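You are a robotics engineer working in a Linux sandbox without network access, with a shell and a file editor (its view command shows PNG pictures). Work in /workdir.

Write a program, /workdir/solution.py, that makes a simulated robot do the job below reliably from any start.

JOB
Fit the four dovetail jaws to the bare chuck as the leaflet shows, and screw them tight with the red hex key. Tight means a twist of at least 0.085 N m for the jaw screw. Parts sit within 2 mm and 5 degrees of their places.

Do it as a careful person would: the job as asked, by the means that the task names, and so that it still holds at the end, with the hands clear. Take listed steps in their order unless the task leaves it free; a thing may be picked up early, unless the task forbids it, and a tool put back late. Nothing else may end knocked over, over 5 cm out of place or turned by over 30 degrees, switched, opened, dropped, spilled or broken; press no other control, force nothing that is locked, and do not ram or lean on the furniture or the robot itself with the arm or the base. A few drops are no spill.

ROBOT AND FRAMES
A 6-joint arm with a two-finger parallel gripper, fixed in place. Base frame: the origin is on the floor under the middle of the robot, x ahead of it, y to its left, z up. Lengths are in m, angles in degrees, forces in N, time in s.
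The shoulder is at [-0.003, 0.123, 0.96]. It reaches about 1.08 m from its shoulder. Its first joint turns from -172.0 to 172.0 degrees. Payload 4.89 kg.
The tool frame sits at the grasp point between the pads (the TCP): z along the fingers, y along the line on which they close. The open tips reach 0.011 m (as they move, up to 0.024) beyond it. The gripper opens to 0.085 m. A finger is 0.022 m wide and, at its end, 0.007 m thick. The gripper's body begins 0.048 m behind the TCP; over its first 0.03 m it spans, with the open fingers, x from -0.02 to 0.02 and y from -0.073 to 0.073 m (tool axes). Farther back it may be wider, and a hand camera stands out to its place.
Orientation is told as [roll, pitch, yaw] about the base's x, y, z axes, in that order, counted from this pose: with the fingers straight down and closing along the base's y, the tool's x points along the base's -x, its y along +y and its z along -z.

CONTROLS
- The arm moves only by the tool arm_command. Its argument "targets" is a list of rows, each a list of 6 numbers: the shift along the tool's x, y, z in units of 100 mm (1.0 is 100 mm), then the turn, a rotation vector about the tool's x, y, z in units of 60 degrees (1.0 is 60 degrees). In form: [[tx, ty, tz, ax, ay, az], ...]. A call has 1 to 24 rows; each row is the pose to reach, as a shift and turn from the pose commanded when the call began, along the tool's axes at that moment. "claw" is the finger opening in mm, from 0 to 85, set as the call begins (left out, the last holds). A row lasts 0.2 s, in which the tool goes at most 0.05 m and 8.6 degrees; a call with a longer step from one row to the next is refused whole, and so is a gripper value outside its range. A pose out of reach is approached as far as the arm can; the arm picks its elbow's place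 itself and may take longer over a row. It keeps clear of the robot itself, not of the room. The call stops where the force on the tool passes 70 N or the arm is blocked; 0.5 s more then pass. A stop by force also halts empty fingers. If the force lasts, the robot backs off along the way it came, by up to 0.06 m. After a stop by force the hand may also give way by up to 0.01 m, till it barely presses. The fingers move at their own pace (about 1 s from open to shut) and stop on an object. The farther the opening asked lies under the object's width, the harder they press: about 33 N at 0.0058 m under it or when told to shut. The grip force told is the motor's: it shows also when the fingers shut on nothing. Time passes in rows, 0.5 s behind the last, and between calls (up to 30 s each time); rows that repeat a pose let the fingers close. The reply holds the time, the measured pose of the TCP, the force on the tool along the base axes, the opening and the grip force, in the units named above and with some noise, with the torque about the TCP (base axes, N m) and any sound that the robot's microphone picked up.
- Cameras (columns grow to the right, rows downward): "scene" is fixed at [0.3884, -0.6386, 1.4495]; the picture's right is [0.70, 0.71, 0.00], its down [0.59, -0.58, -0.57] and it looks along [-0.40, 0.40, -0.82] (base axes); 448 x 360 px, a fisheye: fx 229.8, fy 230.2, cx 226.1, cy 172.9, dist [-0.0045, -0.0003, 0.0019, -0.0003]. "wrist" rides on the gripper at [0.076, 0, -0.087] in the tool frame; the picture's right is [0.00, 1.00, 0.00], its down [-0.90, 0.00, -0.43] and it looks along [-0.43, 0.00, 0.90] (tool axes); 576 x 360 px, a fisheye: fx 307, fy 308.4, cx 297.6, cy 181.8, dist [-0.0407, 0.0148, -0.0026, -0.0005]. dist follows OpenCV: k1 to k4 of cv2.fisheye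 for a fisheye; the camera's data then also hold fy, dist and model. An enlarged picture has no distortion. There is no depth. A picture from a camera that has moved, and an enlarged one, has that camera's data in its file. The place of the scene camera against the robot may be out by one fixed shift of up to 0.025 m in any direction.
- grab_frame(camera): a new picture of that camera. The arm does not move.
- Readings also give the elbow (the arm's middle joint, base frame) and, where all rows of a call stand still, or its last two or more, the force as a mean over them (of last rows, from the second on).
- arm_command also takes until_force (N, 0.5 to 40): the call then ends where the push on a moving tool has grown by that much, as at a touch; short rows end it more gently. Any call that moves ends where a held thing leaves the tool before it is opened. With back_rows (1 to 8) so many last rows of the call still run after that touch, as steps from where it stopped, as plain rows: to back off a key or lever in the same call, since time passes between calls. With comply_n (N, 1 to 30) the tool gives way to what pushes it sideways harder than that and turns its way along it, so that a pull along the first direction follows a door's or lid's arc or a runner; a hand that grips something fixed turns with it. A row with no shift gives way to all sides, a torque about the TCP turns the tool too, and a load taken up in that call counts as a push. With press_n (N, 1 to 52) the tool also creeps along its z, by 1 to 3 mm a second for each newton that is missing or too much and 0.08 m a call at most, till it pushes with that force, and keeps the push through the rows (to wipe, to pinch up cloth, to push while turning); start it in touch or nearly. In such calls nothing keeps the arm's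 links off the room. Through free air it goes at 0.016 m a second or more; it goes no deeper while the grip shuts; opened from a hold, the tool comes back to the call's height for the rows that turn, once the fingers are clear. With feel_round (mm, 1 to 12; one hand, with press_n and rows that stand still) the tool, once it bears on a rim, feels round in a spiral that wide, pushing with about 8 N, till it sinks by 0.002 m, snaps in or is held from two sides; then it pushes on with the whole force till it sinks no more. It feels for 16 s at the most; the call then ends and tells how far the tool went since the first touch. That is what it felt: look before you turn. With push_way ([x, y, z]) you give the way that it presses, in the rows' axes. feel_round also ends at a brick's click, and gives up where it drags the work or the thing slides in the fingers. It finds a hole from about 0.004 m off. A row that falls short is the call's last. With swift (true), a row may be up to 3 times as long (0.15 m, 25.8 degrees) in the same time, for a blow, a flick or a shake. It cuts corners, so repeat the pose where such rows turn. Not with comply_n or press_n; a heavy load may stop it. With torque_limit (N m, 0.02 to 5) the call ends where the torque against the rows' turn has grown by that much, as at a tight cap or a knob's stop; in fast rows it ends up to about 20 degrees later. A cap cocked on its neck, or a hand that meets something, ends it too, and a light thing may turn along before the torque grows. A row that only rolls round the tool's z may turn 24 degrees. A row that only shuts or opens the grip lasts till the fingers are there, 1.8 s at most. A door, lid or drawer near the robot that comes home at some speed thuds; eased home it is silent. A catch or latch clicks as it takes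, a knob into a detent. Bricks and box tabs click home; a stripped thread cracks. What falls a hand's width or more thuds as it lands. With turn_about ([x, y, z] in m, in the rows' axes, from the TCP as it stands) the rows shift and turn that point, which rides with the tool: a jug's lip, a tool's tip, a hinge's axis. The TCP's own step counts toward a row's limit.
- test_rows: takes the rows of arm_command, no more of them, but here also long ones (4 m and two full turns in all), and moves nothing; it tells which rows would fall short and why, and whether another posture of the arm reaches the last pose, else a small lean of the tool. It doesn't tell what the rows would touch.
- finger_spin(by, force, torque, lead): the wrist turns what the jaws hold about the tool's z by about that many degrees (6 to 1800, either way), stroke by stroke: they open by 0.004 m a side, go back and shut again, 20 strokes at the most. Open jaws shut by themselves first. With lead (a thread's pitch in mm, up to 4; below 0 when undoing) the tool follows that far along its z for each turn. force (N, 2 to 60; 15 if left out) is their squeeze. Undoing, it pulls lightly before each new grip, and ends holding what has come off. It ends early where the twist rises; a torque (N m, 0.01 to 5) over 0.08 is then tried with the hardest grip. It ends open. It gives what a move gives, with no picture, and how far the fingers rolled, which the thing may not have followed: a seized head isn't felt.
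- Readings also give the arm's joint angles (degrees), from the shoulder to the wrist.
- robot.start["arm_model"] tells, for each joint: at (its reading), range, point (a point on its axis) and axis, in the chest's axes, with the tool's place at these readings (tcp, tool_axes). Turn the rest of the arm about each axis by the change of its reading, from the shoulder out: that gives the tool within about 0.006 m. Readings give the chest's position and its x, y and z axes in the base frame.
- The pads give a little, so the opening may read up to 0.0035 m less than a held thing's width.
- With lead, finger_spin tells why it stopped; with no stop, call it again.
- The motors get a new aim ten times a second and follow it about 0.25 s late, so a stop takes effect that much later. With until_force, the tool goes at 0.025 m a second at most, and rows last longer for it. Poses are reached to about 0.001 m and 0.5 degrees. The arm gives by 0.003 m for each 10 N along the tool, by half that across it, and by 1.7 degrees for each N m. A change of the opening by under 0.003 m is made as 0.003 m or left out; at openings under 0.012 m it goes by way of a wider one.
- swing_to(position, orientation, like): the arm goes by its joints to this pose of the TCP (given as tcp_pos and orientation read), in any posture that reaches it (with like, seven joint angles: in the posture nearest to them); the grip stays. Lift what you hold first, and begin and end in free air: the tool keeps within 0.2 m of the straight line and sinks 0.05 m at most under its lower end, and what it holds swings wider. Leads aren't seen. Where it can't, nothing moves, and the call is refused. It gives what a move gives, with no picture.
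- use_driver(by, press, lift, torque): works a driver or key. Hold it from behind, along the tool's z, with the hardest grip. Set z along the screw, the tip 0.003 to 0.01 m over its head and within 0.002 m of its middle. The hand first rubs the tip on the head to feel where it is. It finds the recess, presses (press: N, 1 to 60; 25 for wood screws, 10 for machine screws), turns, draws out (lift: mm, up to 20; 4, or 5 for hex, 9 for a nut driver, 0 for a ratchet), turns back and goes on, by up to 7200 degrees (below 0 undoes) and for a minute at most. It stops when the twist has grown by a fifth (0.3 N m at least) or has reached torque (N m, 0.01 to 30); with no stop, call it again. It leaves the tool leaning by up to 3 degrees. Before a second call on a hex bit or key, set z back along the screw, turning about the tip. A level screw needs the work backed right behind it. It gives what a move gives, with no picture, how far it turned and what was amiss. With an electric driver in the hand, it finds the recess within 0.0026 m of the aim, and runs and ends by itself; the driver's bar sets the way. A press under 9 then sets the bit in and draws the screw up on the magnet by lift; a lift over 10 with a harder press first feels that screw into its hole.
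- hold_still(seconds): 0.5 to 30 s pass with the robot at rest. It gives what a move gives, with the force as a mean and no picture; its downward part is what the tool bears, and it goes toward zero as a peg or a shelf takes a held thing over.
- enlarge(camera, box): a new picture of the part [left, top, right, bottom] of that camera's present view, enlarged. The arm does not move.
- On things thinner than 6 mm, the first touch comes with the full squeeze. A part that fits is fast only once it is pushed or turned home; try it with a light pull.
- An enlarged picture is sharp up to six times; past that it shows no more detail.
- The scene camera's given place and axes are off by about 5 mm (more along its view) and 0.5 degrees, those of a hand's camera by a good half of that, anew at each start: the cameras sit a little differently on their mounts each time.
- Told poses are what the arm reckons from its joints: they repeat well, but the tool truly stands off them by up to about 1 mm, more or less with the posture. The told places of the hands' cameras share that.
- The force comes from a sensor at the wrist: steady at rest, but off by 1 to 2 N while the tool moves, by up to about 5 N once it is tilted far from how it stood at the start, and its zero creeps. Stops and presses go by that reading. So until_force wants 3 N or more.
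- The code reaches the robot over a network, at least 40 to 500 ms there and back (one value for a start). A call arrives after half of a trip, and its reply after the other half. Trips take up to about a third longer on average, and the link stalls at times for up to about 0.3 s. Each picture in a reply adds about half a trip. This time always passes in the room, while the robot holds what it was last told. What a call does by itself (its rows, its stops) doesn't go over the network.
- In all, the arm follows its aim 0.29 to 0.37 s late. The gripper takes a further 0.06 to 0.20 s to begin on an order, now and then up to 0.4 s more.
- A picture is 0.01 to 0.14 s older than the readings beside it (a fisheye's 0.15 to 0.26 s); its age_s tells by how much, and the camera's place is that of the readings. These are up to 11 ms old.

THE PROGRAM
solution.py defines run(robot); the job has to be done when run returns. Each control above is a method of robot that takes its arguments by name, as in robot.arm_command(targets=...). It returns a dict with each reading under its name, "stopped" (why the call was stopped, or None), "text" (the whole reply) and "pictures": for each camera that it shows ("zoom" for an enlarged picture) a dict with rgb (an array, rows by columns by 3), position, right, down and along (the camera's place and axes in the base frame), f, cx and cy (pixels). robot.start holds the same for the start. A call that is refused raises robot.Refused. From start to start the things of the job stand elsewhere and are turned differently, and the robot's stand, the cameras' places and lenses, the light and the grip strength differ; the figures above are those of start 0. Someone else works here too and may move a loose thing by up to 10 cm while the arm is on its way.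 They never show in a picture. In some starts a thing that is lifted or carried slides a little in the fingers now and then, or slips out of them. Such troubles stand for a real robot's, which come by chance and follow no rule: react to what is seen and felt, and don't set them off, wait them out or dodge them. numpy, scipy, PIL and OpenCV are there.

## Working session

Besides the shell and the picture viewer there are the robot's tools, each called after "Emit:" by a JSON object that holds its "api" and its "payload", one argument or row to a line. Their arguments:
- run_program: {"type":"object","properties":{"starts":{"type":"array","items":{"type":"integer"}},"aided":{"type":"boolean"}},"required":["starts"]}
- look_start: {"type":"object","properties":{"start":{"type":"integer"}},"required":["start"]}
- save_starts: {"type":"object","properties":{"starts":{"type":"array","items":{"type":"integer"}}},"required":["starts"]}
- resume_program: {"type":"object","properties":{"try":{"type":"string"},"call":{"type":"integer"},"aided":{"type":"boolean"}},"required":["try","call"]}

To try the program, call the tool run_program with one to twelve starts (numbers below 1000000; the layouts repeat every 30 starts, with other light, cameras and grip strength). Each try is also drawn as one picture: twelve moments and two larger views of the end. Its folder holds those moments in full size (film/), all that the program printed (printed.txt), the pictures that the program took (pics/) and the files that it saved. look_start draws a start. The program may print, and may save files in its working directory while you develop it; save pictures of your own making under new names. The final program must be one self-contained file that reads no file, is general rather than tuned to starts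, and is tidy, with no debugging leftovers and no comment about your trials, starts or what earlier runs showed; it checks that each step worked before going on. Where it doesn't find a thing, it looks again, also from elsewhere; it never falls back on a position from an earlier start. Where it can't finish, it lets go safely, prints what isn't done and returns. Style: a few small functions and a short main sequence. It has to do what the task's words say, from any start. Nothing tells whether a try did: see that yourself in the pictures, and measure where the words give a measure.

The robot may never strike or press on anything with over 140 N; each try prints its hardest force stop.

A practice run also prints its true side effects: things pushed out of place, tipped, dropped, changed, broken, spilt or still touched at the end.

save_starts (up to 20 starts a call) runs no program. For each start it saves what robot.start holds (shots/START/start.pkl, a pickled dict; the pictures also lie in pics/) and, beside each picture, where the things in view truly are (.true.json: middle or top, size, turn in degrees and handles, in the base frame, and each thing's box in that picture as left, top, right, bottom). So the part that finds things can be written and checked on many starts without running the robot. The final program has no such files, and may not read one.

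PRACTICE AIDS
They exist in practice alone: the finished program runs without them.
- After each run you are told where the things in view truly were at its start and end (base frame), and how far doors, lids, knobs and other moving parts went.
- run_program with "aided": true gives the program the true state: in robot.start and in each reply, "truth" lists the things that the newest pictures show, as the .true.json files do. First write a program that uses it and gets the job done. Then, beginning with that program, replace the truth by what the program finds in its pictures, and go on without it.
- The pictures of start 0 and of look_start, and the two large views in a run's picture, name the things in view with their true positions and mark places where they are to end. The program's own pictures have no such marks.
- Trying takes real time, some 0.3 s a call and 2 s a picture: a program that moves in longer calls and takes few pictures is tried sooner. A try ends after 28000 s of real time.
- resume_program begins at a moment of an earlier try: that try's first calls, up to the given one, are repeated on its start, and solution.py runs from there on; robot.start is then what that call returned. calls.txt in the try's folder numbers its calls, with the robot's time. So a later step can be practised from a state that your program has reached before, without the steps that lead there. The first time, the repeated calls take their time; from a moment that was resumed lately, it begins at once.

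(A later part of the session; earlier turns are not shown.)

```bash
cd /workdir; cat src/b_job.py
```

```text
def middle(thing):
    return placed(thing.pose, thing.part.solid.middle)


def read(view, guess, reach=0.02, turns=range(-12, 13, 6)):
    """A thing that rests like the guess, within reach of it and turned by one of the turns, or None."""
    part = guess.part
    centre = pose(*placed(guess.pose, part.mark.middle))
    score, best = spot(view, centre, reach, part.mark, part.colour, turned(inv(centre) @ guess.pose, [0] if part is SCREW else turns))[0]
    fit = refine([view], part.solid, best, (5, 5, 0, 0, 0, 10 * (part is not SCREW)), colour=part.outline)
    dbg("read", part.name, score, fit.share, fit.pose)  #D
    return Thing(part, fit.pose) if fit.share > 0.55 else None


# ---------------------------------------------------------------- parts and how to hold them

def jaw_grasps():
    """Across the wall or by the wall's ends; only an upright hand across the wall fits between the other jaws."""
    for (turn, opening, width), lean in itertools.product(((90, 24, 12.7), (-90, 24, 12.7), (0, 50, 37), (180, 50, 37)), range(-32, 33, 8)):
        tips = pose(0.0238, 0, 0.0145 + 0.011 * np.sin(np.radians(abs(lean))), yaw=turn) @ DOWN @ pose(pitch=lean)
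        yield Grasp(tips @ pose(z=-0.0243), opening, width, abs(lean) / 8 + opening / 24, lean == 0 and opening == 24)


# The pads sit outward of a screw, to pass the jaw's wall.
JAW = Part("jaw", JAW_SHAPE, JAW_SHAPE, GREY, None, list(jaw_grasps()))
SCREW = Part("screw", SCREW_SHAPE, SCREW_SHAPE, DARK, DARK, [Grasp(pose(0.005, 0, 0.019, yaw=turn) @ DOWN, 20, 9.7, 0, True) for turn in (180, 0)])
KEY = Part("key", KEY_SHAPE, HANDLE, RED, None, [Grasp(pose(z=-0.012, yaw=turn) @ DOWN, 30, 15.6, 0, True) for turn in (0, 180)])


# ---------------------------------------------------------------- moving

def posture(tool):
    """The arm's heading, the angle of its last joint and its stretch from shoulder to wrist."""
    wrist = placed(tool, (0, 0, -0.242)) - (0.06, 0, 0.96)
    swing = heading(wrist) - np.degrees(np.arcsin(0.133 / max(0.133, norm(wrist[:2]))))
    side = pose(yaw=swing)[:3, 1]
    outward = np.cross(tool[:3, 2], side)
    stretch = norm(wrist - 0.133 * side - 0.1 * outward / norm(outward))
    return swing, heading((-outward @ tool[:3, 0], outward @ tool[:3, 1])), stretch


class Hand:
    """The arm, the fingers and the wrist camera. The load is the thing held, in the tool frame."""

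    def __init__(self, robot):
        self.robot, self.camera_error = robot, np.eye(4)
        self.load = self.grasp = None
        self.note(robot.start)
        self.first = self.look()

    def note(self, reply):
        self.pose = pose(*reply["tcp_pos"], *reply["orientation"]) @ DOWN
        self.width, self.force = reply["grip_width"] / MM, norm(reply["wrist_force"])
        if self.load and self.width < self.grasp.width / 2:
            name, self.load = self.load.part.name, None
            raise Mishap(f"the {name} slipped out of the fingers")
        return reply["stopped"]

    def send(self, steps, **options):
        rows = [[*step[:3, 3] * 10, *Rotation.from_matrix(step[:3, :3]).as_rotvec(degrees=True) / 60] for step in steps]
        return self.note(self.robot.arm_command(targets=np.array(rows).tolist(), **options))

    def path(self, goal):
        """Steps along the straight line to the goal that turn the way the last joint can go."""
        (swing, twist, _), (end_swing, end_twist, _) = posture(self.pose), posture(goal)
        turn, shift = end_twist - end_swing - twist + swing, inv(self.pose) @ goal
        lean = Rotation.from_matrix((shift @ pose(yaw=-turn))[:3, :3]).as_rotvec()
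        count = int(max(norm(shift[:3, 3]) / 0.04, (abs(turn) + np.degrees(norm(lean))) / 8)) + 1
        for share in np.arange(1, count + 1) / count:
            step = pose(*shift[:3, 3] * share, yaw=turn * share)
            step[:3, :3] = Rotation.from_rotvec(lean * share).as_matrix() @ step[:3, :3]
            yield step

    def move(self, goal, within=0.004, **options):
        """Goes to the goal through free air."""
        for _ in range(4):
            steps = list(self.path(goal))[:20]
            stopped = self.send(steps + steps[-1:], **options)
            if stopped or self.force > 10:
                raise Mishap(stopped or "the hand met something")
            if distance(self.pose, goal) < within:
                return
        raise Mishap("the arm fell short")

    def miss(self, goal):
        """The way, in the tool frame, from the fingertips or the foot of the load to where the goal has them."""
        point = (0, 0, 0.024)
        if self.load:
            solid = self.load.part.solid
            point = placed(self.load.pose, (*solid.middle[:2], solid.corners[:, 2].min()))
        return placed(inv(self.pose) @ goal, point) - point

    def shift(self, way, **options):
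        count = int(norm(way) / 0.02) + 1
        return self.send([pose(*way * min(1, row / count)) for row in range(1, count + 2)], **options)

    def aim(self, goal, **options):
        """Goes to the goal as exactly as the arm can."""
        self.move(goal, **options)
        for _ in range(3):
            if norm(self.miss(goal)) > 0.25 * MM:
                self.shift(self.miss(goal))

    def touch(self, goal, force=4):
        """Goes gently towards the goal; tells whether something was in the way."""
        return bool(self.shift(self.miss(goal), until_force=force))

    def lift(self, height):
        stopped = self.shift(self.pose[2, :3] * height)
        if stopped:
            raise Mishap(stopped)

    def press(self, force, **options):
        self.send([np.eye(4)] * 4, press_n=force, **options)

    def grip(self, opening):
        self.send([np.eye(4)], claw=opening)

    def release(self):
        """Opens the fingers and draws them back."""
        self.load = None
        self.grip(self.grasp.opening - 3)
        self.shift(np.array([0, 0, -0.05]))

    def look(self, at=None, half=0.05):
        """The whole picture, or an enlargement of what lies within half of a point."""
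        if at is None:
            return View(self.robot.grab_frame(camera="wrist")["pictures"]["wrist"], self.pose, self.width, self.camera_error)
        first = self.first
        point = placed(inv(first.pose) @ first.tool @ inv(self.pose), at[:3])
        reach = np.clip(half / norm(point) * first.lens["f"], 48, 180)
        u, v = np.clip(pixels(first.lens, point), reach, np.array(first.image.shape[1::-1]) - reach)
        box = [int(u - reach), int(v - reach), int(u + reach), int(v + reach)]
        return View(self.robot.enlarge(camera="wrist", box=box)["pictures"]["zoom"], self.pose, self.width, self.camera_error)

    def look_at(self, thing):
        return self.look(middle(thing), 0.012 + 0.55 * thing.part.mark.size)

    def measure(self):
        """Sees how the load sits, for it may slide or turn between the pads; tells whether it was clearly seen."""
        part, held = self.load
        view, pads = self.look_at(Thing(part, self.pose @ held)), self.pose @ pose(z=0.015)
        fits = [refine([view], part.solid, raised(pads @ pose(pitch=turn) @ inv(pads) @ self.pose @ held, -sag * MM),
                       (3, 0.5, 3, 0.5, 4, 4 * (part is JAW)), axes=self.pose, colour=part.outline)
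                for sag in (0, 4, 8) for turn in (0, -5, 5)]
        fit = max(fits, key=lambda fit: fit.share + 0.05 * (fit is fits[0]))
        dbg("measure", part.name, [round(f.share, 2) for f in fits], inv(self.pose) @ fit.pose @ self.grasp.pose)  #D
        if fit.share > 0.6:
            self.load = Thing(part, inv(self.pose) @ fit.pose)
        return fit.share > 0.6

    def holding_at(self, goal):
        """The tool pose that has the load at the goal."""
        return goal @ inv(self.load.pose)


# ---------------------------------------------------------------- the workplace

def find_chuck(hand):
    """Looks round from above for the cross of dark slides; x points away from the robot."""
    x, y, _ = hand.pose[:3, 3]
    for ahead, yaw in itertools.product((0, 0.15), (0, 35, -35, 70, -70)):
        hand.move(pose(x + ahead, y, 1.15, yaw=yaw) @ DOWN, claw=85)
        for score, guess in spot(hand.look(), pose(x, y, SLIDE_Z), 0.8, SLIDES, DARK, turned(pose(), range(0, 90, 6)), 2):
            if score > 0.5:
                view = hand.look(guess[:3, 3], 0.08)
                _, guess = spot(view, guess, 0.02, SLIDES, DARK, turned(pose(), range(-6, 7, 2)))[0]
                chuck, share, _ = refine([view], SLIDES, guess, (5, 5, 0, 0, 0, 3), colour=DARK)
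                dbg("find_chuck", score, share, chuck)  #D
                if share > 0.5:
                    return chuck @ pose(yaw=90 * round((heading(chuck[:, 3]) - heading(chuck[:, 0])) / 90))
    raise Mishap("the chuck is not to be seen")


def calibrate(hand, chuck):
    """Measures the chuck, and with it how the camera sits on the hand, from five sides."""
    views = []
    for x, y, z, yaw in ((-0.04, 0.06, 0.15, 0), (-0.04, -0.06, 0.15, 0), (0, 0, 0.06, 0), (0, 0, 0.06, -90), (0, 0, 0.06, 90)):
        hand.move(chuck @ pose(x, y, z, yaw=yaw) @ DOWN)
        views.append(hand.look(chuck[:3, 3], 0.07))
        if len(views) == 1:
            chuck = spot(views[0], chuck, 0.03, SLIDES, DARK, turned(pose(), range(-4, 5)))[0][1]
    chuck, share, hand.camera_error = refine(views, SLIDES, chuck, (5, 5, 0, 0, 0, 3, 3, 3, 4, 0.4, 0.4, 0.4), (9, 6, 4, 2.5, 1.5, 1, 0.8))
    dbg("calibrate", share, chuck, hand.camera_error)  #D
    if share < 0.55:
        raise Mishap("the chuck could not be measured")
    return chuck


class Seat:
    """A jaw's place on the chuck, and how far the work on it has come."""

    def __init__(self, name, place):
        self.name, self.place, self.jaw, self.screwed, self.tight = name, place, None, False, False

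    def screw(self, height=0.021):
        """The screw's pose with its top at this height over the jaw's foot."""
        return self.jaw @ pose(0.039, 0, height)


class Bench:
    """What stands round the chuck. Its frame lies on the bench under the chuck; the rack's lies at the
    mouth of the key's hole, with y along the rack."""

    def __init__(self, hand, chuck):
        self.hand, self.frame = hand, raised(chuck, BENCH_Z - SLIDE_Z)
        self.seats = [Seat(name, chuck @ pose(z=-0.003, yaw=yaw)) for name, yaw in (("right", -90), ("left", 90), ("far", 0), ("near", 180))]
        self.things, self.rack, self.pulled = [], None, 0.0
        self.left, self.leaflet = 0.2, (0, 0.2)
        self.measure_limits(self.overview())

    def overview(self, x=0.0, y=0.03):
        self.travel(self.frame @ pose(x, y, 0.36) @ DOWN)
        if self.hand.width < 80:
            self.hand.grip(85)
        return self.hand.look()

    def measure_limits(self, view):
        """Finds the bench's edge by the wall, and the foot of the leaflet."""
        grid = square(0.34, 0.004)
        x, y = grid[:, 0, 0], grid[0, :, 1]
        grey, seen = view.colours(placed(self.frame, grid)) @ GREY, view.unhidden(placed(self.frame, grid))
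        wood = abs(grey - np.median(grey[seen])) < 0.25
        self.left = y[np.cumsum(wood[abs(x) < 0.12].mean(0) - 0.5).argmax()]
        feet = x[np.cumsum(wood[:, abs(y) < 0.1] - 0.2, 0).argmax(0)]
        self.leaflet = theilslopes(feet, y[abs(y) < 0.1])[:2]
        dbg("limits", self.left, self.leaflet)  #D

    def bushes(self):
        return [self.rack @ pose(0, 0.0535 + 0.046 * index, 0.013, yaw=90) for index in (3, 2, 1, 0)]

    def guesses(self, view, part):
        """Where an overview suggests that things of this part stand."""
        if part is SCREW:
            return self.bushes() if self.rack is not None else []
        if part is KEY:
            matches = spot(view, raised(self.frame, RACK_Z + 0.08 - BENCH_Z), 0.33, HANDLE, RED, turned(pose(), range(0, 180, 6)), 2)
        else:
            matches = spot(view, self.frame @ pose(-0.04, 0.04), 0.3, part.mark, GREY, turned(pose(-0.0325), range(0, 360, 15)), 10)
        return [guess for score, guess in matches if score > 0.5 and self.on_bench(placed(guess, part.mark.middle))]

    def on_bench(self, point):
        x, y, _ = placed(inv(self.frame), point)
        return np.hypot(x, y) > 0.06 and x < np.polyval(self.leaflet, y) + 0.03 and -0.26 < y < self.left

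    def is_new(self, thing):
        return all(norm(middle(thing) - middle(other)) > 0.02 for other in self.found(thing.part))

    def found(self, part):
        return [thing for thing in self.things if thing.part is part]

    def missing(self, part):
        loose = 1 if part is KEY else sum(seat.jaw is None if part is JAW else not seat.screwed for seat in self.seats)
        return loose > len(self.found(part))

    def search(self, view, part):
        """Adds the things of this part that an overview shows."""
        for guess in (Thing(part, place) for place in self.guesses(view, part)):
            if self.missing(part) and self.is_new(guess):
                thing = read(self.hand.look_at(guess), guess, 0.015, range(0, 360, 6) if part is JAW else range(-12, 13, 6))
                if thing and self.is_new(thing):
                    self.add(thing)

    def add(self, thing):
        if thing.part is KEY:
            thing = Thing(KEY, thing.pose @ pose(yaw=180 * (thing.pose[:3, 1] @ self.frame[:3, 0] > 0)))
            self.rack = thing.pose @ pose(z=-0.08)
        self.things.append(thing)

    def survey(self, wanted):
        """Looks from more and more places until the key, the loose jaws and the wanted part are all found."""
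        self.things, parts = [], (KEY, JAW, wanted)
        for place in ((0, 0.03), (-0.18, 0.03), (-0.1, 0.14), (0, -0.12), (-0.2, -0.1)):
            if any(map(self.missing, parts)):
                view = self.overview(*place)
                for part in (KEY, JAW, SCREW)[:2 + (wanted is SCREW)]:
                    if self.missing(part):
                        self.search(view, part)

    def clearance(self, centres, radii, but=None):
        """The least distance of some balls from the wall, the leaflet and the things on the bench."""
        posts = [(self.frame, 0, 0.053, 0.843), (self.frame, 0, 0.093, 0.752)]
        if self.rack is not None and (but is None or but.part is JAW):
            posts += [(self.rack, y, 0.034, 0.783) for y in np.arange(0, 0.21, 0.025)]
        x, y, z = placed(inv(self.frame), centres).T
        gaps = [self.left + 0.02 - y, np.polyval(self.leaflet, y) + 0.36 * z - x, np.maximum(y + 0.25, z - 0.045), np.maximum(y + 0.27, z - 0.08)]
        gaps += [np.maximum(norm(centres[:, :2] - placed(frame, (0, along, 0))[:2], axis=1) - radius, centres[:, 2] - top)
                 for frame, along, radius, top in posts]
        gaps += [cdist(centres, placed(thing.pose, thing.part.solid.samples[::4, 0])).min(1) for thing in self.things if thing is not but]
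        return np.min(np.array(gaps) - radii)

    def awkwardness(self, tool, opening, but=None):
        """0 for a pose with room to spare, growing as it nears a limit; infinite past one."""
        _, twist, stretch = posture(tool)
        spare = 0.812 - max(stretch, posture(raised(tool, 0.05))[2], posture(raised(tool, 0.11))[2] - 0.005)
        if spare < 0 or abs(twist) > 160:
            return np.inf
        balls = [(0, 0, -75, 38), (0, 0, -120, 40), (0, 0, -170, 45), (0, 0, -240, 60), (76, 0, -100, 30), (40, 0, -110, 30)]
        for side in (-1, 1):
            balls += [(x, side * (opening / 2 + 3.5), 19, 5) for x in (-7, 7)] + [(0, side * 45, -55, 22)]
            balls += [(0, side * (opening / 2 + 8), -2, 12), (0, side * (opening / 2 + 18), -25, 16)]
        balls = np.array(balls) * MM
        room = min(self.clearance(placed(at, balls[:, :3]), balls[:, 3], but) for at in (tool, tool @ pose(z=-LOOK)))
        return np.inf if room < 0 else 10 * max(0, 1 - room / 0.015) ** 2 + 5 * max(0, 1 - spare / 0.015) ** 2 + abs(twist) / 300

    def inward(self, tool, height):
        """The nearest place above this pose where the hand can turn freely."""
        x, y, z = placed(inv(self.frame), tool[:3, 3])
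        x, y = min(x, np.polyval(self.leaflet, y) - 0.07), min(y, self.left - 0.1)
        result = tool.copy()
        result[:3, 3] = placed(self.frame, (x, y, max(z, height - BENCH_Z)))
        result[:2, 3] *= min(1, 0.9 / norm(result[:2, 3]))
        return result

    def travel(self, goal, **options):
        """Goes up, across above all that stands on the bench, and down to the goal."""
        hand, height = self.hand, 0.965 if self.hand.load and self.hand.load.part is KEY else 0.905
        here, there = (raised(end, np.clip(height - end[2, 3], 0, 0.1)) for end in (hand.pose, goal))
        for stop in (here, self.inward(here, height), self.inward(there, height), there):
            if min(distance(here, there), distance(stop, hand.pose), distance(stop, goal)) > 0.008:
                hand.move(stop, 0.02)
        hand.move(goal, **options)


# ---------------------------------------------------------------- picking and placing

def suits(grasp, goal):
    return grasp.direct and abs(posture(goal @ grasp.pose)[1]) < 150


def choose(bench, part, goal):
    """The easiest thing of a part to take to the goal, the grasp on it and what that costs."""
    return min(((bench.awkwardness(thing.pose @ pose(yaw=spin) @ grasp.pose, grasp.opening, thing)
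                 + grasp.cost + 3 * (not suits(grasp, goal)), thing, spin, grasp)
                for thing in bench.found(part) for grasp in part.grasps for spin in ((0, 180) if part is SCREW else (0,))),
               key=lambda plan: plan[0])


def take(bench, thing, spin, grasp):
    """Lifts a thing, after a last look at it."""
    hand = bench.hand
    hand.grip(min(85, grasp.opening + 15))
    bench.travel(thing.pose @ pose(yaw=spin) @ grasp.pose @ pose(z=-LOOK))
    seen = read(hand.look_at(thing), Thing(thing.part, thing.pose @ pose(yaw=spin)), 0.012)
    if seen is None:
        raise Mishap(f"the {thing.part.name} is not where it was")
    hand.aim(seen.pose @ grasp.pose @ pose(z=-0.03), claw=grasp.opening)
    if hand.touch(seen.pose @ grasp.pose, 8):
        raise Mishap("the fingers met something")
    hand.grip(0)
    hand.grasp, bench.things = grasp, [other for other in bench.things if other is not thing]
    if abs(hand.width - grasp.width) > 3:
        hand.release()
        raise Mishap(f"the fingers did not close on the {thing.part.name}")
    centring = pose(y=-placed(inv(hand.pose) @ seen.pose, grasp.pose[:3, 3])[1])
    hand.load = Thing(thing.part, centring @ inv(hand.pose) @ seen.pose)
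    hand.lift(0.06)
    hand.measure()


def fetch(bench, part, goal):
    """Takes a thing of the part in a grasp that suits the goal, setting it down to grasp it anew if need be."""
    for _ in range(4):
        if bench.missing(part) and not bench.found(part):
            bench.survey(part)
        if not bench.found(part):
            raise Mishap(f"no {part.name} is to be seen")
        cost, thing, spin, grasp = choose(bench, part, goal)
        dbg("plan", part.name, cost, thing.pose, grasp.pose, grasp.opening)  #D
        if cost < np.inf:
            take(bench, thing, spin, grasp)
            if suits(grasp, goal):
                return
            put_away(bench, goal)
        elif part is not JAW:
            slide_rack(bench, 0.025)
        else:
            break
    raise Mishap(f"no {part.name} can be grasped")


def insert(bench, goal, rim, force):
    """Lowers the load to the goal, past a rim so far above it, feeling round where it meets the rim."""
    hand = bench.hand
    bench.travel(raised(hand.holding_at(goal), rim + 0.03))
    for _ in range(3):
        hand.measure()
        home = hand.holding_at(goal)
        hand.move(raised(home, rim + 0.024))
        if not hand.touch(raised(home, rim + 0.003)):
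            hand.aim(raised(home, rim + 0.003))
            hand.touch(raised(home, -0.004))
            dbg("touch", hand.load.part.name, hand.miss(home) * 1000)  #D
            hand.press(force, **{"feel_round": 3} if hand.miss(home)[2] > rim / 3 else {})
            dbg("felt", hand.miss(home) * 1000)  #D
            if hand.miss(home)[2] < rim / 3:
                return hand.release()
        dbg("stuck", hand.miss(home) * 1000)  #D
        hand.lift(home[2, 3] + rim + 0.03 - hand.pose[2, 3])
    raise Mishap(f"the {hand.load.part.name} did not go in")


def park(bench, goal):
    """Sets the load down on a free patch of the bench, turned like the goal as far as may be."""
    hand, options = bench.hand, []
    for x, y, turn in itertools.product(np.arange(-0.2, 0.13, 0.04), np.arange(-0.08, 0.17, 0.04), (0, -60, 60, -120, 120, 180)):
        place = bench.frame @ pose(x, y, yaw=heading((inv(bench.frame) @ goal)[:, 0]) + turn) @ pose(-0.0325)
        room = bench.clearance(placed(bench.frame, [(x, y, 0)]), 0.035)
        if room > 0.01:
            options.append((bench.awkwardness(hand.holding_at(place), hand.grasp.opening) + abs(turn) / 100 - 50 * min(room, 0.04), place))
    _, place = min(options, key=lambda option: option[0])
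    bench.travel(raised(hand.holding_at(place), 0.025))
    hand.touch(raised(hand.holding_at(place), -0.01))
    bench.add(Thing(hand.load.part, place))
    hand.release()


def rack_key(bench):
    """Finds the key's hole beyond the key's tip and stands the key in it."""
    hand = bench.hand
    bench.travel(hand.holding_at(raised(bench.rack, 0.136)))
    view = hand.look(bench.rack[:3, 3], 0.025)
    score, hole = spot(view, bench.rack, 0.012, KEY_HOLE, DARK, [pose()])[0]
    dbg("key hole", score, inv(bench.rack) @ hole)  #D
    if score < 0.6:
        raise Mishap("the key's hole is not where it was")
    bench.rack = hole
    insert(bench, raised(hole, 0.08), 0.027, 6)
    bench.add(Thing(KEY, raised(hole, 0.08)))


def put_away(bench, goal):
    hand = bench.hand
    if hand.load.part is KEY:
        rack_key(bench)
    elif hand.load.part is SCREW:
        bush = next(bush for bush in bench.bushes() if bench.is_new(Thing(SCREW, bush)))
        bush = min((bush, bush @ pose(yaw=180)), key=lambda place: abs(posture(hand.holding_at(place))[1]))
        insert(bench, bush, 0.012, 5)
        bench.add(Thing(SCREW, bush))
    else:
        park(bench, goal)


def slide_rack(bench, length):
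    """Slides the rack along itself, towards the robot, to bring its far end within reach."""
    hand, tool = bench.hand, bench.rack @ pose(0, 0.17, 0.002, yaw=-90) @ DOWN
    bench.travel(raised(tool, 0.04), claw=76)
    if hand.touch(tool, 8):
        raise Mishap("the fingers met something")
    hand.grip(56)
    start = hand.pose
    hand.touch(start @ pose(length), 15)
    way = hand.pose @ inv(start)
    hand.grip(76)
    hand.lift(0.05)
    bench.pulled += (inv(start) @ hand.pose)[0, 3]
    bench.rack, bench.things = pose(*placed(way, bench.rack[:3, 3]) - bench.rack[:3, 3]) @ bench.rack, []


# ---------------------------------------------------------------- the steps, each with its check

def inspect(bench, seat):
    """Notes whether the jaw and its screw are in this seat, seen from where the hand sets the screw."""
    grasp = next(grasp for grasp in SCREW.grasps if suits(grasp, seat.place))
    bench.travel(seat.place @ pose(0.039, 0, 0.08) @ grasp.pose, claw=50)
    view = bench.hand.look_at(Thing(JAW, seat.place))
    jaw, share, _ = refine([view], JAW_SHAPE, seat.place, (1.5, 1.5, 0, 0, 0, 1.5))
    seat.jaw = jaw if share > 0.6 and distance(jaw, seat.place) < 2 * MM else None
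    seat.screwed = seat.jaw is not None and refine([view], SCREW_SHAPE, seat.screw(), (1, 1, 1), colour=DARK).share > 0.45
    dbg("inspect", seat.name, share, inv(seat.place) @ jaw, seat.jaw is not None and refine([view], SCREW_SHAPE, seat.screw(), (1, 1, 1), colour=DARK).share)  #D


def jaw_is_fitted(bench, seat):
    inspect(bench, seat)
    return seat.jaw is not None


def fit_jaw(bench, seat):
    fetch(bench, JAW, seat.place)
    insert(bench, seat.place, 0.005, 15)


def screw_is_set(bench, seat):
    persist(bench, seat, jaw_is_fitted, fit_jaw)
    return seat.screwed


def set_screw(bench, seat):
    fetch(bench, SCREW, seat.screw())
    insert(bench, seat.screw(), 0.0085, 5)


def key_tip(bench):
    """Where the key's tip is in the tool frame; takes the key, or takes it anew if it sits askew."""
    hand = bench.hand
    for _ in range(3):
        if hand.load is None:
            fetch(bench, KEY, bench.rack)
        bench.travel(pose(*placed(bench.frame, (-0.09, 0.11, 0.235)), yaw=heading(bench.frame[:, 0])) @ DOWN)
        seen = hand.measure()
        tip = placed(hand.load.pose, (0, 0, -0.106))
        dbg("tip", tip * 1000)  #D
        if seen and norm(tip[:2]) < 3 * MM:
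            return tip
        rack_key(bench)
    raise Mishap("the key does not sit straight in the fingers")


def screw_is_tight(bench, seat):
    return seat.tight


def turn_screw(bench, seat):
    """Works the key for a spell. The screw is tight once the twist has grown with its head down on the jaw."""
    hand, tip = bench.hand, key_tip(bench)
    head = pose(*seat.screw()[:3, 3], yaw=heading(bench.frame[:, 0])) @ DOWN @ pose(*-tip)
    bench.travel(raised(head, 0.014))
    hand.aim(raised(head, 0.008))
    if not hand.touch(raised(head, -0.012), 3):
        raise Mishap("the key did not meet the screw")
    dbg("head", hand.miss(head) * 1000)  #D
    hand.lift(0.006)
    stopped = hand.note(hand.robot.use_driver(by=2000, press=10, lift=5, torque=0.15))
    hand.move(hand.pose @ pose(z=-0.025))
    if stopped and "twist" in stopped:
        hand.move(raised(head, 0.03))
        screw, share, _ = refine([hand.look(seat.screw()[:3, 3], 0.025)], SCREW_SHAPE, seat.screw(0.0175), (0.3, 0.3, 3), colour=DARK)
        dbg("down", share, inv(seat.screw(0.0175)) @ screw)  #D
        seat.tight = True


def tools_are_back(bench, _):
    if bench.hand.load is None:
        bench.survey(KEY)
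    return bool(bench.found(KEY)) and bench.pulled < 0.01


def put_tools_back(bench, _):
    if bench.hand.load:
        rack_key(bench)
    else:
        slide_rack(bench, -bench.pulled)


def persist(bench, seat, check, action):
    """Acts until the check passes. After a mishap it empties the hand and forgets where things were."""
    for _ in range(10):
        try:
            if check(bench, seat):
                return
            action(bench, seat)
        except Mishap as mishap:
            print(f"Trying again: {mishap}.")
            dbg("MISHAP", mishap)  #D
            bench.hand.look()  #D
            if bench.hand.load:
                put_away(bench, seat.place)
            bench.things = []
            if "to be seen" in str(mishap) or "grasped" in str(mishap): raise SystemError  #D
    raise Mishap("it failed again and again")


def run(robot):
    hand = Hand(robot)
    bench = Bench(hand, calibrate(hand, find_chuck(hand)))
    for check, action in ((jaw_is_fitted, fit_jaw), (screw_is_set, set_screw), (screw_is_tight, turn_screw)):
        for seat in bench.seats:
            save_state(bench, action.__name__ + seat.name)  #D
            persist(bench, seat, check, action)
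    persist(bench, seat, tools_are_back, put_tools_back)
```

```bash
cd /workdir; cat src/z_debug.py; cat mk.sh; ls; ls my; ls runs 2>/dev/null | head -50; cat my/o3.py; cat my/lg.py my/dg.py my/pv.py
```

```text
# ================= development only
_LOG = open("log.txt", "w")
_T = [0.0, 0]


def _fmt(a):
    if isinstance(a, np.ndarray) and a.shape == (4, 4):
        return "<" + " ".join(f"{v:.1f}" for v in np.r_[a[:3, 3] * 1000, Rotation.from_matrix(a[:3, :3]).as_euler("xyz", degrees=True)]) + ">"
    if isinstance(a, (float, np.floating)):
        return f"{a:.3f}"
    if isinstance(a, (tuple, list, np.ndarray)):
        return "(" + " ".join(_fmt(v) for v in a) + ")"
    return str(a)


def dbg(*a):
    _LOG.write(f"## {_T[1]} t{_T[0]:.0f} " + " ".join(_fmt(v) for v in a) + "\n"); _LOG.flush()


class _Spy:
    def __init__(s, r):
        s._r = r; s.start = r.start; s.Refused = r.Refused

    def __getattr__(s, name):
        def call(**kw):
            rep = getattr(s._r, name)(**kw); _T[1] += 1
            k = {a: b for a, b in kw.items() if a != "targets"}
            if "targets" in kw: k["n"] = len(kw["targets"])
            line = f"{_T[1]} {name[:3]} {k}"
            if "tcp_pos" in rep:
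                _T[0] = rep["time"]
                line += f" t{rep['time']:.1f} p{rep['tcp_pos']} o{rep['orientation']} F{rep['wrist_force']} T{rep['wrist_torque']} w{rep['grip_width']} g{rep['grasp_force']} j6 {rep['joint angles'][-1]}"
                extra = [l for l in rep["text"].split("\n") if not l.startswith(("time", "tcp_pos", "orientation", "wrist_", "grip_w", "grasp_f", "joint", "elbow", "chest", "truth"))]
                if extra: line += " !! " + " | ".join(extra)
            elif rep.get("truth"):
                line += " " + "; ".join(f"{t['name'].split()[-1]} {t['centre']} y{t['yaw']} t{t['tilt']} z{t['foot_top_z']}" for t in rep["truth"]
                                        if "centre" in t and t["name"] in ("dovetail jaw", "jaw screw", "red hex key", "screw rack"))
            _LOG.write(line + "\n"); _LOG.flush()
            return rep
        return call


_STATES = {}


def save_state(bench, tag):
    import pickle
    dbg("STATE", tag)
    _STATES[_T[1]] = dict(tag=tag, error=bench.hand.camera_error, frame=bench.frame, rack=bench.rack, pulled=bench.pulled, left=bench.left, leaflet=bench.leaflet,
                          seats=[(s.jaw, s.screwed, s.tight) for s in bench.seats])
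    pickle.dump(_STATES, open("state.pkl", "wb"))


_run = run


def run(robot):
    import traceback
    try:
        _run(_Spy(robot))
    except Exception:
        dbg(traceback.format_exc()); print(traceback.format_exc()[-600:])
#!/bin/bash
cd /workdir; cat src/a_vision.py src/b_job.py src/z_debug.py $1 > solution.py; python3 -c "import ast;ast.parse(open('solution.py').read())"
mk.sh
my
pics
runs
shots
solution.py
src
src_v1
src_v2
start0
cal.pkl
cal2.py
collect.py
dg.py
e1.py
e2.py
geo1.py
geo2.py
geo3.py
lg.py
lib0.py
mkcal.py
mkstate.py
mont0.png
mont1.png
monts.png
o3.py
off.py
poses.pkl
pv.py
show.py
t1.py
t10.py
t11.py
t12.py
t13.py
t14.py
t15.py
t16.py
t17.py
t18.py
t19.py
t2.py
t3.py
t4.py
t5.py
t6.py
t7.py
t8.py
t9.py
tools.py
v.png
v2.png
v3.png
x.npy
002_start1
003_start0
004_start0
005_start0
006_start0
007_start0
008_start0
009_start1
009_start10
009_start13
009_start15
009_start16
009_start17
009_start19
009_start2
009_start3
009_start5
009_start7
009_start9
010_start1
011_start1
012_start10
012_start13
012_start15
012_start16
012_start17
012_start2
012_start3
012_start5
012_start7
012_start9
013_start5
014_start0
014_start1
014_start13
014_start2
014_start3
014_start5
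014_start7
014_start9
015_start0
016_start2
017_start2
018_start3
018_start7
import sys; sys.path.insert(0,'/workdir/my'); sys.path.insert(0,'/workdir/src')
from show import D,mont,load,pickle,glob
from a_vision import *
import a_vision
from pv import picmap
import re,time,os
np.set_printoptions(suppress=True,precision=2,linewidth=200)
def six(t): return np.r_[t[:3,3]*1000,Rotation.from_matrix(t[:3,:3]).as_euler('xyz',degrees=True)]
_c={}
def runview(run,call,err):
    run='/workdir/runs/'+run
    if run not in _c:
        rows=[]
        for l in open(run+'/log.txt'):
            k=re.match(r'(\d+) .* p(\[.*?\]) o(\[.*?\]) .* w([\d.]+) g',l)
            if k: rows.append((int(k[1]),pose(*eval(k[2]),*eval(k[3]))@DOWN,float(k[4])*1000))
        _c[run]=(picmap(run),rows)
    m,rows=_c[run]; _,tool,w=[r for r in rows if r[0]<call][-1]
    return View(load(m[call]),tool,w,err)
def logged(run,tag,call=None):
    out=[]
    for l in open('/workdir/runs/'+run+'/log.txt'):
        if l.startswith('##') and len(l.split())>3 and l.split()[3]==tag and (call is None or int(l.split()[1])==call):
            out.append([int(l.split()[1])]+[pose(*(np.array(v.split(),float)*[MM,MM,MM,1,1,1])) for v in re.findall('<(.*?)>',l)])
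    return out
def cal(run):
    c,ch,err=logged(run,'calibrate')[0][:3]
    if int(run[:3])>17: return ch,err
    f=f'/workdir/runs/{run}/cal.pkl'
    if not os.path.exists(f):
        C=[int(l.split()[0]) for l in open('/workdir/runs/'+run+'/log.txt') if re.match(r'\d+ (enl|gra)',l)]
        r=refine([runview(run,k,np.eye(4)) for k in C if k<=c][-5:],SLIDES,ch,(5,5,0,0,0,3,3,3,4,.4,.4,.4),(9,6,4,2.5,1.5,1,.8))
        print('cal',run,r.share,six(inv(ch)@r.pose),six(r.camera_error))
        pickle.dump((r.pose,r.camera_error),open(f,'wb'))
    return pickle.load(open(f,'rb'))
def draw(view,thing,solid,creases=True,gain=None,crop=None,col=(0,255,0),im=None):
    if im is None:
        rgb=view.lens['rgb']; im=np.clip(rgb[:,:,::-1]*(gain or 115/max(60,rgb.mean())),0,255).astype(np.uint8).copy()
    P=placed(thing,solid.edges(placed(inv(thing),view.pose[:3,3]),creases)[0]); ok=view.unhidden(P)
    u,v=pixels(view.lens,placed(inv(view.pose),P))
    for a,b,o in zip(u,v,ok): cv2.circle(im,(int(a*16),int(b*16)),14,col if o else (0,0,255),-1,cv2.LINE_AA,4)
    if crop:
        h=int(max(np.ptp(u),np.ptp(v))*crop); a,b=int((u.max()+u.min())/2),int((v.max()+v.min())/2)
        im=im[max(0,b-h):b+h,max(0,a-h):a+h]
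    return im
import sys,re
run,a,b=sys.argv[1],int(sys.argv[2]),int(sys.argv[3]); W=int(sys.argv[4]) if len(sys.argv)>4 else 260
import glob; run=glob.glob('/workdir/runs/'+run+'*')[0] if not '_' in run else '/workdir/runs/'+run
for l in open(run+'/log.txt'):
    m=re.match(r'(## )?(\d+)',l)
    if m and a<=int(m[2])<=b:
        l=re.sub(r'mean force: \[[^]]*\]( \| )?','',l); l=l.replace('the force on the tool changed by as much as was asked; the commanded pose now lies on the row\'s line, as far along as the tool got','TOUCH')
        l=re.sub(r"'camera': 'wrist',? ?|'box': \[[^]]*\]",'',l); l=l.replace(', ',',').replace("'",'').replace(' !! \n','\n')
        print(l.rstrip()[:W])
import sys,re,glob
# dg.py RUNPREFIX starts regex  -> compact debug lines
for s in sys.argv[2].split(','):
    out=[]
    for l in open(f'/workdir/runs/{sys.argv[1]}_start{s}/log.txt'):
        if l.startswith('##') and re.search(sys.argv[3],l):
            w=l.split(); out.append(' '.join([w[1]]+w[3:]).replace('0.0 0.0 ','').replace('-0.0','0').replace('0.0 ','0 ')[:int(sys.argv[4]) if len(sys.argv)>4 else 90])
    print('==',s,' | '.join(out))
import sys,re,os,glob
sys.path.insert(0,'/workdir/my')
from tools import *
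def picmap(run):
    calls=[int(l.split()[0]) for l in open(run+'/log.txt') if re.match(r'\d+ (enl|gra)',l)]
    pics=[p for p in sorted(glob.glob(run+'/pics/*.png'),key=lambda p:int(os.path.basename(p).split('_')[0])) if not os.path.basename(p).startswith('000')]
    return dict(zip(calls,pics[-len(calls):]))
def rundir(r): return glob.glob('/workdir/runs/'+r+'*')[0] if not '_' in r else '/workdir/runs/'+r
if __name__=='__main__':
    # pv.py cols size run:a-b run:c,d
    cols,size=int(sys.argv[1]),int(sys.argv[2]); ims=[]
    for spec in sys.argv[3:]:
        r,cs=spec.split(':'); m=picmap(rundir(r))
        for c in cs.split(','):
            a,b=(c.split('-')*2)[:2] if '-' in c else (c,c)
            for k in m:
                if int(a)<=k<=int(b):
                    im=cv2.imread(m[k]); im=np.clip(im*(110/max(60,im.mean())),0,255).astype(np.uint8); cv2.putText(im,f"{r.split('start')[-1]}:{k}",(4,26),0,0.9,(0,255,255),2); ims.append(im)
    mont(ims,'/workdir/my/v.png',cols=cols,size=size)
```

View /workdir/start0/pics/000_scene.png

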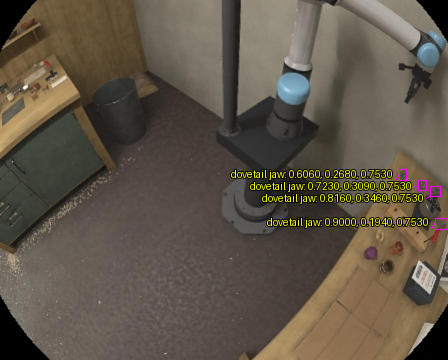

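```bash
cd /workdir; ls runs/018_start3 runs/018_start3/film; cat runs/018_start3/printed.txt | head -30; python3 my/dg.py 018 3 'STATE|MISHAP|down|head|tip'; nproc
```

```text
runs/018_start3:
calls.txt
film
film.png
log.txt
pics
printed.txt
solution.py
state.pkl

runs/018_start3/film:
00_0s.png
01_36s.png
02_87s.png
03_127s.png
04_182s.png
05_290s.png
06_403s.png
07_790s.png
08_1043s.png
09_1252s.png
10_1644s.png
11_1915s.png
Trying again: the key does not sit straight in the fingers.
== 3 21 STATE fit_jawright | 65 STATE fit_jawleft | 97 STATE fit_jawfar | 128 STATE fit_jawnear | 177 STATE set_screwright | 220 STATE set_screwleft | 252 STATE set_screwfar | 282 STATE set_screwnear | 312 STATE turn_screwright | 352 tip (-1.633 -0.638 96.113) | 359 head (-0.349 -0.216 -1.822) | 364 tip (-0.880 0.006 96.009) | 371 head (0.726 0.208 -3.208) | 377 tip (-1.383 -0.470 95.014) | 384 head (-0.611 -0.458 -5.210) | 389 down 0.818 <0 0 -0.3 0> | 389 STATE turn_screwleft | 391 tip (0.079 0.174 95.573) | 398 head (-0.215 -0.626 -2.171) | 403 tip (019 017 95.434) | 410 head (037 080 -3.430) | 416 tip (-0.414 0.017 95.155) | 423 head (0.073 0.405 -4.655) | 429 tip (0.102 0.055 94.370) | 436 head (013 0.260 -6.364) | 441 down 0.855 <-0.1 0 1.2 0> | 441 STATE turn_screwfar | 443 tip (0.268 043 94.354) | 450 head (0.530 074 -2.756) | 456 tip (1.489 -0.259 93.172) | 463 head (0.636 0.416 -5.477) | 469 tip (3.181 064 91.984) | 503 tip (5.290 -0.112 95.691) | 537 tip (5.071 -0.353 96.584) | 553 MISHAP the key does not sit straight in the fingers | 587 tip (0.665 1.060 95.300) | 594 head (050 -0.293 -4.100) | 600 tip (1.658 0.274 95.121) | 607 head (0.003 0.151 -4.718) | 612 down 0.589 <0 0.3 1.1 0> | 612 STATE turn_screwnear | 614 tip (3.362 -0.327 95.810) | 648 tip (-2.328 -0.791 99.013)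 | 655 head (-0.282 -0.506 -4.511) | 661 tip (-0.983 -0.133 97.080) | 668 head (0.581 0.835 -2.982) | 674 tip (0.777 -0.676 95.938) | 681 head (-0.623 0.614 -2.238) | 687 tip (2.129 -0.128 95.437) | 694 head (0.721 0.390 -2.840) | 700 tip (1.107 -0.151 95.607) | 707 head (0.554 -0.197 -5.492) | 712 down 0.815 <0 0 1.0 0>
2
```

```bash
cd /workdir; for r in runs/014_* runs/018_* runs/012_*; do echo $r $(stat -c %y $r/log.txt | cut -c6-19) $(tail -1 $r/calls.txt | cut -c1-60); done; python3 my/lg.py 018_start3 346 392 220
```

```text
runs/014_start0 12-31 19:03:29 278 460.2 s grab_frame
runs/014_start1 12-31 19:01:07 190 239.1 s grab_frame
runs/014_start13 12-31 19:02:17 284 373.8 s grab_frame
runs/014_start2 12-31 19:01:41 208 304.8 s grab_frame
runs/014_start3 12-31 19:03:33 327 444.4 s arm_command
runs/014_start5 12-31 19:03:10 265 416.6 s grab_frame
runs/014_start7 12-31 19:03:40 310 462.4 s grab_frame
runs/014_start9 12-31 19:03:16 300 425.9 s grab_frame
runs/018_start3 12-31 20:34:13 749 1914.9 s enlarge
runs/018_start7 12-31 20:16:15 449 656.8 s grab_frame
runs/012_start10 27 42.7 s enlarge
runs/012_start13 27 34.8 s enlarge
runs/012_start15 27 34.4 s enlarge
runs/012_start16 9 14.9 s grab_frame
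runs/012_start17 27 40.3 s enlarge
runs/012_start2 27 37.6 s enlarge
runs/012_start3 30 40.0 s enlarge
runs/012_start5 27 39.3 s enlarge
runs/012_start7 27 38.9 s enlarge
runs/012_start9 27 32.7 s enlarge
346 arm {claw: 0,n: 1} t498.6 p[0.9418,-0.0393,0.8383] o[0.0,0.0,-77.9] F[1.1,-0.1,1.0] T[0.02,0.14,0.01] w0.0156 g23.2 j6 66.6
347 arm {n: 5} t500.3 p[0.9418,-0.0393,0.8983] o[-0.1,0.0,-77.9] F[0.8,-0.2,-0.2] T[0.02,0.12,0.0] w0.0156 g22.6 j6 66.6
348 enl {} jaw [0.83,0.107,0.829] y90.0 t0 z[0.815,0.842]; jaw [0.83,0.042,0.829] y-90.0 t0 z[0.815,0.842]; jaw [0.797,0.075,0.829] y-179.0 t0 z[0.815,0.842]; jaw [0.862,0.075,0.829] y0.0 t0 z[0.815,0.842]; screw [0.791,
## 348 t500 measure key (0.890 0.890 0.710 0.930 0.920 0.700 0.920 0.470 0.640) <-1.1 0.1 2.4 0.4 -0.3 0.0>
349 arm {n: 3} t502.5 p[0.9411,-0.0391,0.9651] o[-0.1,0.1,-77.9] F[1.5,-0.5,0.0] T[0.07,0.22,0.0] w0.0156 g23.1 j6 66.6
350 arm {n: 3} t503.8 p[0.8998,-0.0378,0.9646] o[-0.1,0.0,-77.9] F[1.5,-0.3,0.1] T[0.04,0.22,0.0] w0.0156 g23.2 j6 66.1
351 arm {n: 11} t506.8 p[0.7403,0.1868,0.9749] o[0.2,0.2,0.1] F[1.0,-0.8,0.1] T[0.11,0.13,0.0] w0.0156 g23.0 j6 4.2
352 enl {} jaw [0.83,0.107,0.829] y90.0 t0 z[0.815,0.842]; jaw [0.83,0.042,0.829] y-90.0 t0 z[0.815,0.842]; jaw [0.797,0.075,0.829] y-179.0 t0 z[0.815,0.842]; jaw [0.862,0.075,0.829] y0.0 t0 z[0.815,0.842]; screw [0.791,
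## 352 t507 measure key (0.920 0.860 0.680 0.930 0.900 0.690 0.850 0.560 0.680) <-1.0 -0.1 2.1 0.3 -0.4 0.0>
## 352 t507 tip (-1.633 -0.638 96.113)
353 arm {n: 6} t509.5 p[0.8286,0.0366,0.966] o[-0.4,-0.2,0.0] F[1.1,0.5,0.0] T[-0.09,0.14,0.0] w0.0156 g22.7 j6 -7.2
354 arm {n: 2} t510.6 p[0.8285,0.0377,0.9461] o[0.1,-0.3,0.5] F[1.5,-0.9,0.3] T[0.12,0.21,0.01] w0.0156 g22.5 j6 -7.8
355 arm {n: 2} t511.9 p[0.8286,0.0377,0.9401] o[0.2,0.2,0.0] F[0.8,-0.5,0.4] T[0.07,0.1,0.02] w0.0156 g22.6 j6 -7.3
356 arm {n: 2} t513.1 p[0.8296,0.0375,0.9397] o[0.2,0.2,0.0] F[0.7,-0.2,0.4] T[0.03,0.11,0.01] w0.0156 g23.2 j6 -7.3
357 arm {n: 2} t514.2 p[0.8284,0.0369,0.9406] o[0.2,0.2,0.0] F[1.4,-0.7,0.2] T[0.09,0.19,0.0] w0.0156 g22.9 j6 -7.4
358 arm {n: 2} t515.3 p[0.8298,0.0376,0.9398] o[0.2,0.2,0.0] F[1.1,-0.5,-0.3] T[0.07,0.15,0.0] w0.0156 g23.0 j6 -7.3
359 arm {until_force: 3,n: 2} t516.8 p[0.8287,0.0375,0.9303] o[0.2,0.2,0.0] F[1.4,-0.3,0.2] T[0.03,0.16,0.01] w0.0156 g22.8 j6 -7.3 !! stopped in row 1: TOUCH
## 359 t517 head (-0.349 -0.216 -1.822)
360 arm {n: 2} t517.9 p[0.8289,0.0378,0.9364] o[0.2,0.2,0.0] F[1.8,-0.3,0.4] T[0.04,0.25,0.01] w0.0156 g22.8 j6 -7.3
361 use {by: 2000,press: 10,lift: 5,torque: 0.15} t571.6 p[0.8292,0.0376,0.9324] o[0.2,-0.2,-147.0] F[1.2,-0.4,-0.3] T[0.05,0.16,-0.01] w0.0156 g22.9 j6 139.9 !! turned: 101.0
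362 arm {n: 2} t572.9 p[0.8296,0.0377,0.9575] o[0.1,-0.3,-147.0] F[1.2,-0.3,0.3] T[0.04,0.17,0.0] w0.0156 g22.9 j6 139.9
363 arm {n: 20} t577.6 p[0.7399,0.1853,0.9749] o[-0.1,-0.1,0.1] F[1.2,-0.7,-0.4] T[0.09,0.17,0.0] w0.0156 g22.4 j6 4.2
364 enl {} jaw [0.83,0.107,0.829] y90.0 t0 z[0.815,0.842]; jaw [0.83,0.042,0.829] y-90.0 t0 z[0.815,0.842]; jaw [0.797,0.075,0.829] y-179.0 t0 z[0.815,0.842]; jaw [0.862,0.075,0.829] y0.0 t0 z[0.815,0.842]; screw [0.791,
## 364 t578 measure key (0.940 0.910 0.810 0.940 0.900 0.720 0.880 0.510 0.740) <-1.1 -0.1 2.0 -0.1 0.1 0.0>
## 364 t578 tip (-0.880 0.006 96.009)
365 arm {n: 6} t580.4 p[0.83,0.0365,0.9642] o[0.1,0.0,0.1] F[1.5,-1.0,0.2] T[0.13,0.23,0.0] w0.0156 g22.6 j6 -7.4
366 arm {n: 2} t581.5 p[0.829,0.0371,0.946] o[0.1,0.0,0.1] F[0.8,-0.9,0.3] T[0.13,0.12,0.0] w0.0156 g22.5 j6 -7.4
367 arm {n: 2} t582.7 p[0.8299,0.037,0.9401] o[0.1,0.1,0.1] F[0.9,-0.5,0.2] T[0.06,0.14,0.0] w0.0156 g22.7 j6 -7.4
368 arm {n: 2} t583.8 p[0.8299,0.0371,0.9402] o[0.1,0.0,0.1] F[0.9,-0.3,0.3] T[0.03,0.15,0.0] w0.0156 g22.5 j6 -7.4
369 arm {n: 2} t585.0 p[0.8287,0.0363,0.9397] o[0.1,0.0,0.1] F[0.7,-0.5,-0.3] T[0.06,0.12,0.0] w0.0156 g23.2 j6 -7.4
370 arm {n: 2} t586.1 p[0.8301,0.0371,0.9397] o[0.1,0.0,0.1] F[0.9,-0.5,-0.4] T[0.06,0.13,0.0] w0.0156 g22.9 j6 -7.4
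371 arm {until_force: 3,n: 2} t587.7 p[0.8302,0.0366,0.9288] o[0.1,0.0,0.1] F[1.0,-0.5,1.0] T[0.04,0.04,0.0] w0.0156 g22.5 j6 -7.4 !! stopped in row 1: TOUCH
## 371 t588 head (0.726 0.208 -3.208)
372 arm {n: 2} t588.8 p[0.8291,0.037,0.9349] o[0.1,0.0,0.1] F[1.2,0.1,-0.4] T[-0.02,0.17,0.0] w0.0156 g23.0 j6 -7.4
373 use {by: 2000,press: 10,lift: 5,torque: 0.15} t648.1 p[0.8285,0.0369,0.9309] o[0.0,0.1,-139.6] F[0.9,-0.9,-0.1] T[0.12,0.14,0.0] w0.0156 g21.9 j6 132.3 !! turned: 756.0
374 arm {n: 2} t649.3 p[0.8283,0.0368,0.9559] o[0.0,0.1,-139.6] F[1.4,-0.5,0.5] T[0.07,0.21,0.0] w0.0156 g22.7 j6 132.3
375 arm {n: 2} t650.4 p[0.8287,0.0371,0.9651] o[0.0,0.2,-139.6] F[0.9,-0.5,0.2] T[0.06,0.14,-0.01] w0.0156 g22.8 j6 132.3
376 arm {n: 19} t655.1 p[0.7402,0.1852,0.9748] o[0.1,0.3,0.2] F[1.5,-0.7,0.3] T[0.1,0.21,0.0] w0.0156 g22.8 j6 4.1
377 enl {} jaw [0.83,0.107,0.829] y90.0 t0 z[0.815,0.842]; jaw [0.83,0.042,0.829] y-90.0 t0 z[0.815,0.842]; jaw [0.797,0.075,0.829] y-179.0 t0 z[0.815,0.842]; jaw [0.862,0.075,0.829] y0.0 t0 z[0.815,0.842]; screw [0.791,
## 377 t655 measure key (0.900 0.940 0.720 0.920 0.910 0.690 0.930 0.550 0.630) <-1.3 -0.3 1.0 0.1 -0.0 0.0>
## 377 t655 tip (-1.383 -0.470 95.014)
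378 arm {n: 6} t658.0 p[0.8297,0.0376,0.9659] o[-0.5,0.0,0.1] F[0.8,-0.4,0.1] T[0.05,0.13,0.0] w0.0156 g23.5 j6 -7.2
379 arm {n: 2} t659.1 p[0.8282,0.0378,0.9451] o[0.0,-0.1,0.2] F[1.5,-0.2,0.5] T[0.03,0.22,0.01] w0.0156 g23.0 j6 -7.4
380 arm {n: 2} t660.3 p[0.8294,0.0376,0.9386] o[0.0,-0.1,0.2] F[1.0,-0.6,0.2] T[0.08,0.15,0.01] w0.0156 g23.0 j6 -7.4
381 arm {n: 2} t661.4 p[0.8282,0.0379,0.9399] o[0.0,-0.1,0.2] F[1.0,-0.3,0.6] T[0.04,0.15,0.01] w0.0156 g22.6 j6 -7.4
382 arm {n: 2} t662.5 p[0.829,0.0366,0.9386] o[0.0,-0.1,0.2] F[0.9,-0.4,0.2] T[0.04,0.13,0.0] w0.0156 g23.3 j6 -7.5
383 arm {n: 2} t663.6 p[0.8294,0.0378,0.9383] o[0.0,-0.1,0.2] F[1.1,-0.5,0.2] T[0.05,0.16,0.0] w0.0156 g22.2 j6 -7.4
384 arm {until_force: 3,n: 2} t665.2 p[0.8282,0.0379,0.9258] o[0.0,-0.1,0.1] F[1.2,-1.1,1.3] T[0.11,0.14,0.0] w0.0156 g22.6 j6 -7.4 !! stopped in row 2: TOUCH
## 384 t665 head (-0.611 -0.458 -5.210)
385 arm {n: 2} t666.4 p[0.8282,0.038,0.9319] o[0.0,-0.1,0.1] F[1.3,-0.6,0.2] T[0.07,0.19,0.0] w0.0156 g23.2 j6 -7.4
386 use {by: 2000,press: 10,lift: 5,torque: 0.15} t708.5 p[0.8304,0.0364,0.9196] o[-0.2,-0.5,-108.2] F[0.6,0.8,1.0] T[0.03,0.2,-0.24] w0.0156 g22.2 j6 101.0 !! turned: 428.0 | stopped: the twist has grown
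387 arm {n: 2} t709.6 p[0.831,0.0364,0.9448] o[-0.1,-0.5,-107.7] F[1.5,0.0,0.7] T[-0.01,0.21,0.0] w0.0156 g22.7 j6 100.6
388 arm {n: 15} t713.4 p[0.8288,0.0374,0.961] o[-0.2,-0.1,-0.2] F[1.5,-0.5,-0.5] T[0.06,0.22,-0.01] w0.0156 g23.3 j6 -7.0
389 enl {} jaw [0.83,0.107,0.829] y90.0 t0 z[0.815,0.842]; jaw [0.83,0.042,0.829] y-90.0 t0 z[0.815,0.842]; jaw [0.797,0.075,0.829] y-179.0 t0 z[0.815,0.842]; jaw [0.862,0.075,0.829] y0.0 t0 z[0.815,0.842]; screw [0.791,
## 389 t713 down 0.818 <-0.0 -0.0 -0.3 0.0 0.0 -0.0>
## 389 t713 STATE turn_screwleft
390 arm {n: 6} t715.6 p[0.7394,0.1848,0.9758] o[0.4,0.2,0.8] F[1.2,-0.4,0.3] T[0.04,0.16,0.0] w0.0156 g22.9 j6 3.3
391 enl {} jaw [0.83,0.107,0.829] y90.0 t0 z[0.815,0.842]; jaw [0.83,0.042,0.829] y-90.0 t0 z[0.815,0.842]; jaw [0.797,0.075,0.829] y-179.0 t0 z[0.815,0.842]; jaw [0.862,0.075,0.829] y0.0 t0 z[0.815,0.842]; screw [0.791,
## 391 t716 measure key (0.940 0.830 0.800 0.920 0.900 0.770 0.930 0.580 0.730) <-0.8 -0.1 1.6 -0.2 0.5 0.0>
## 391 t716 tip (0.079 0.174 95.573)
392 arm {n: 4} t717.9 p[0.8294,0.1145,0.9651] o[-0.2,0.1,-0.2] F[1.3,-0.6,0.2] T[0.07,0.19,-0.01] w0.0156 g22.6 j6 -1.1stat: cannot statx 'runs/012_start10/log.txt': No such file or directory
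stat: cannot statx 'runs/012_start13/log.txt': No such file or directory
stat: cannot statx 'runs/012_start15/log.txt': No such file or directory
stat: cannot statx 'runs/012_start16/log.txt': No such file or directory
stat: cannot statx 'runs/012_start17/log.txt': No such file or directory
stat: cannot statx 'runs/012_start2/log.txt': No such file or directory
stat: cannot statx 'runs/012_start3/log.txt': No such file or directory
stat: cannot statx 'runs/012_start5/log.txt': No such file or directory
stat: cannot statx 'runs/012_start7/log.txt': No such file or directory
stat: cannot statx 'runs/012_start9/log.txt': No such file or directory
```

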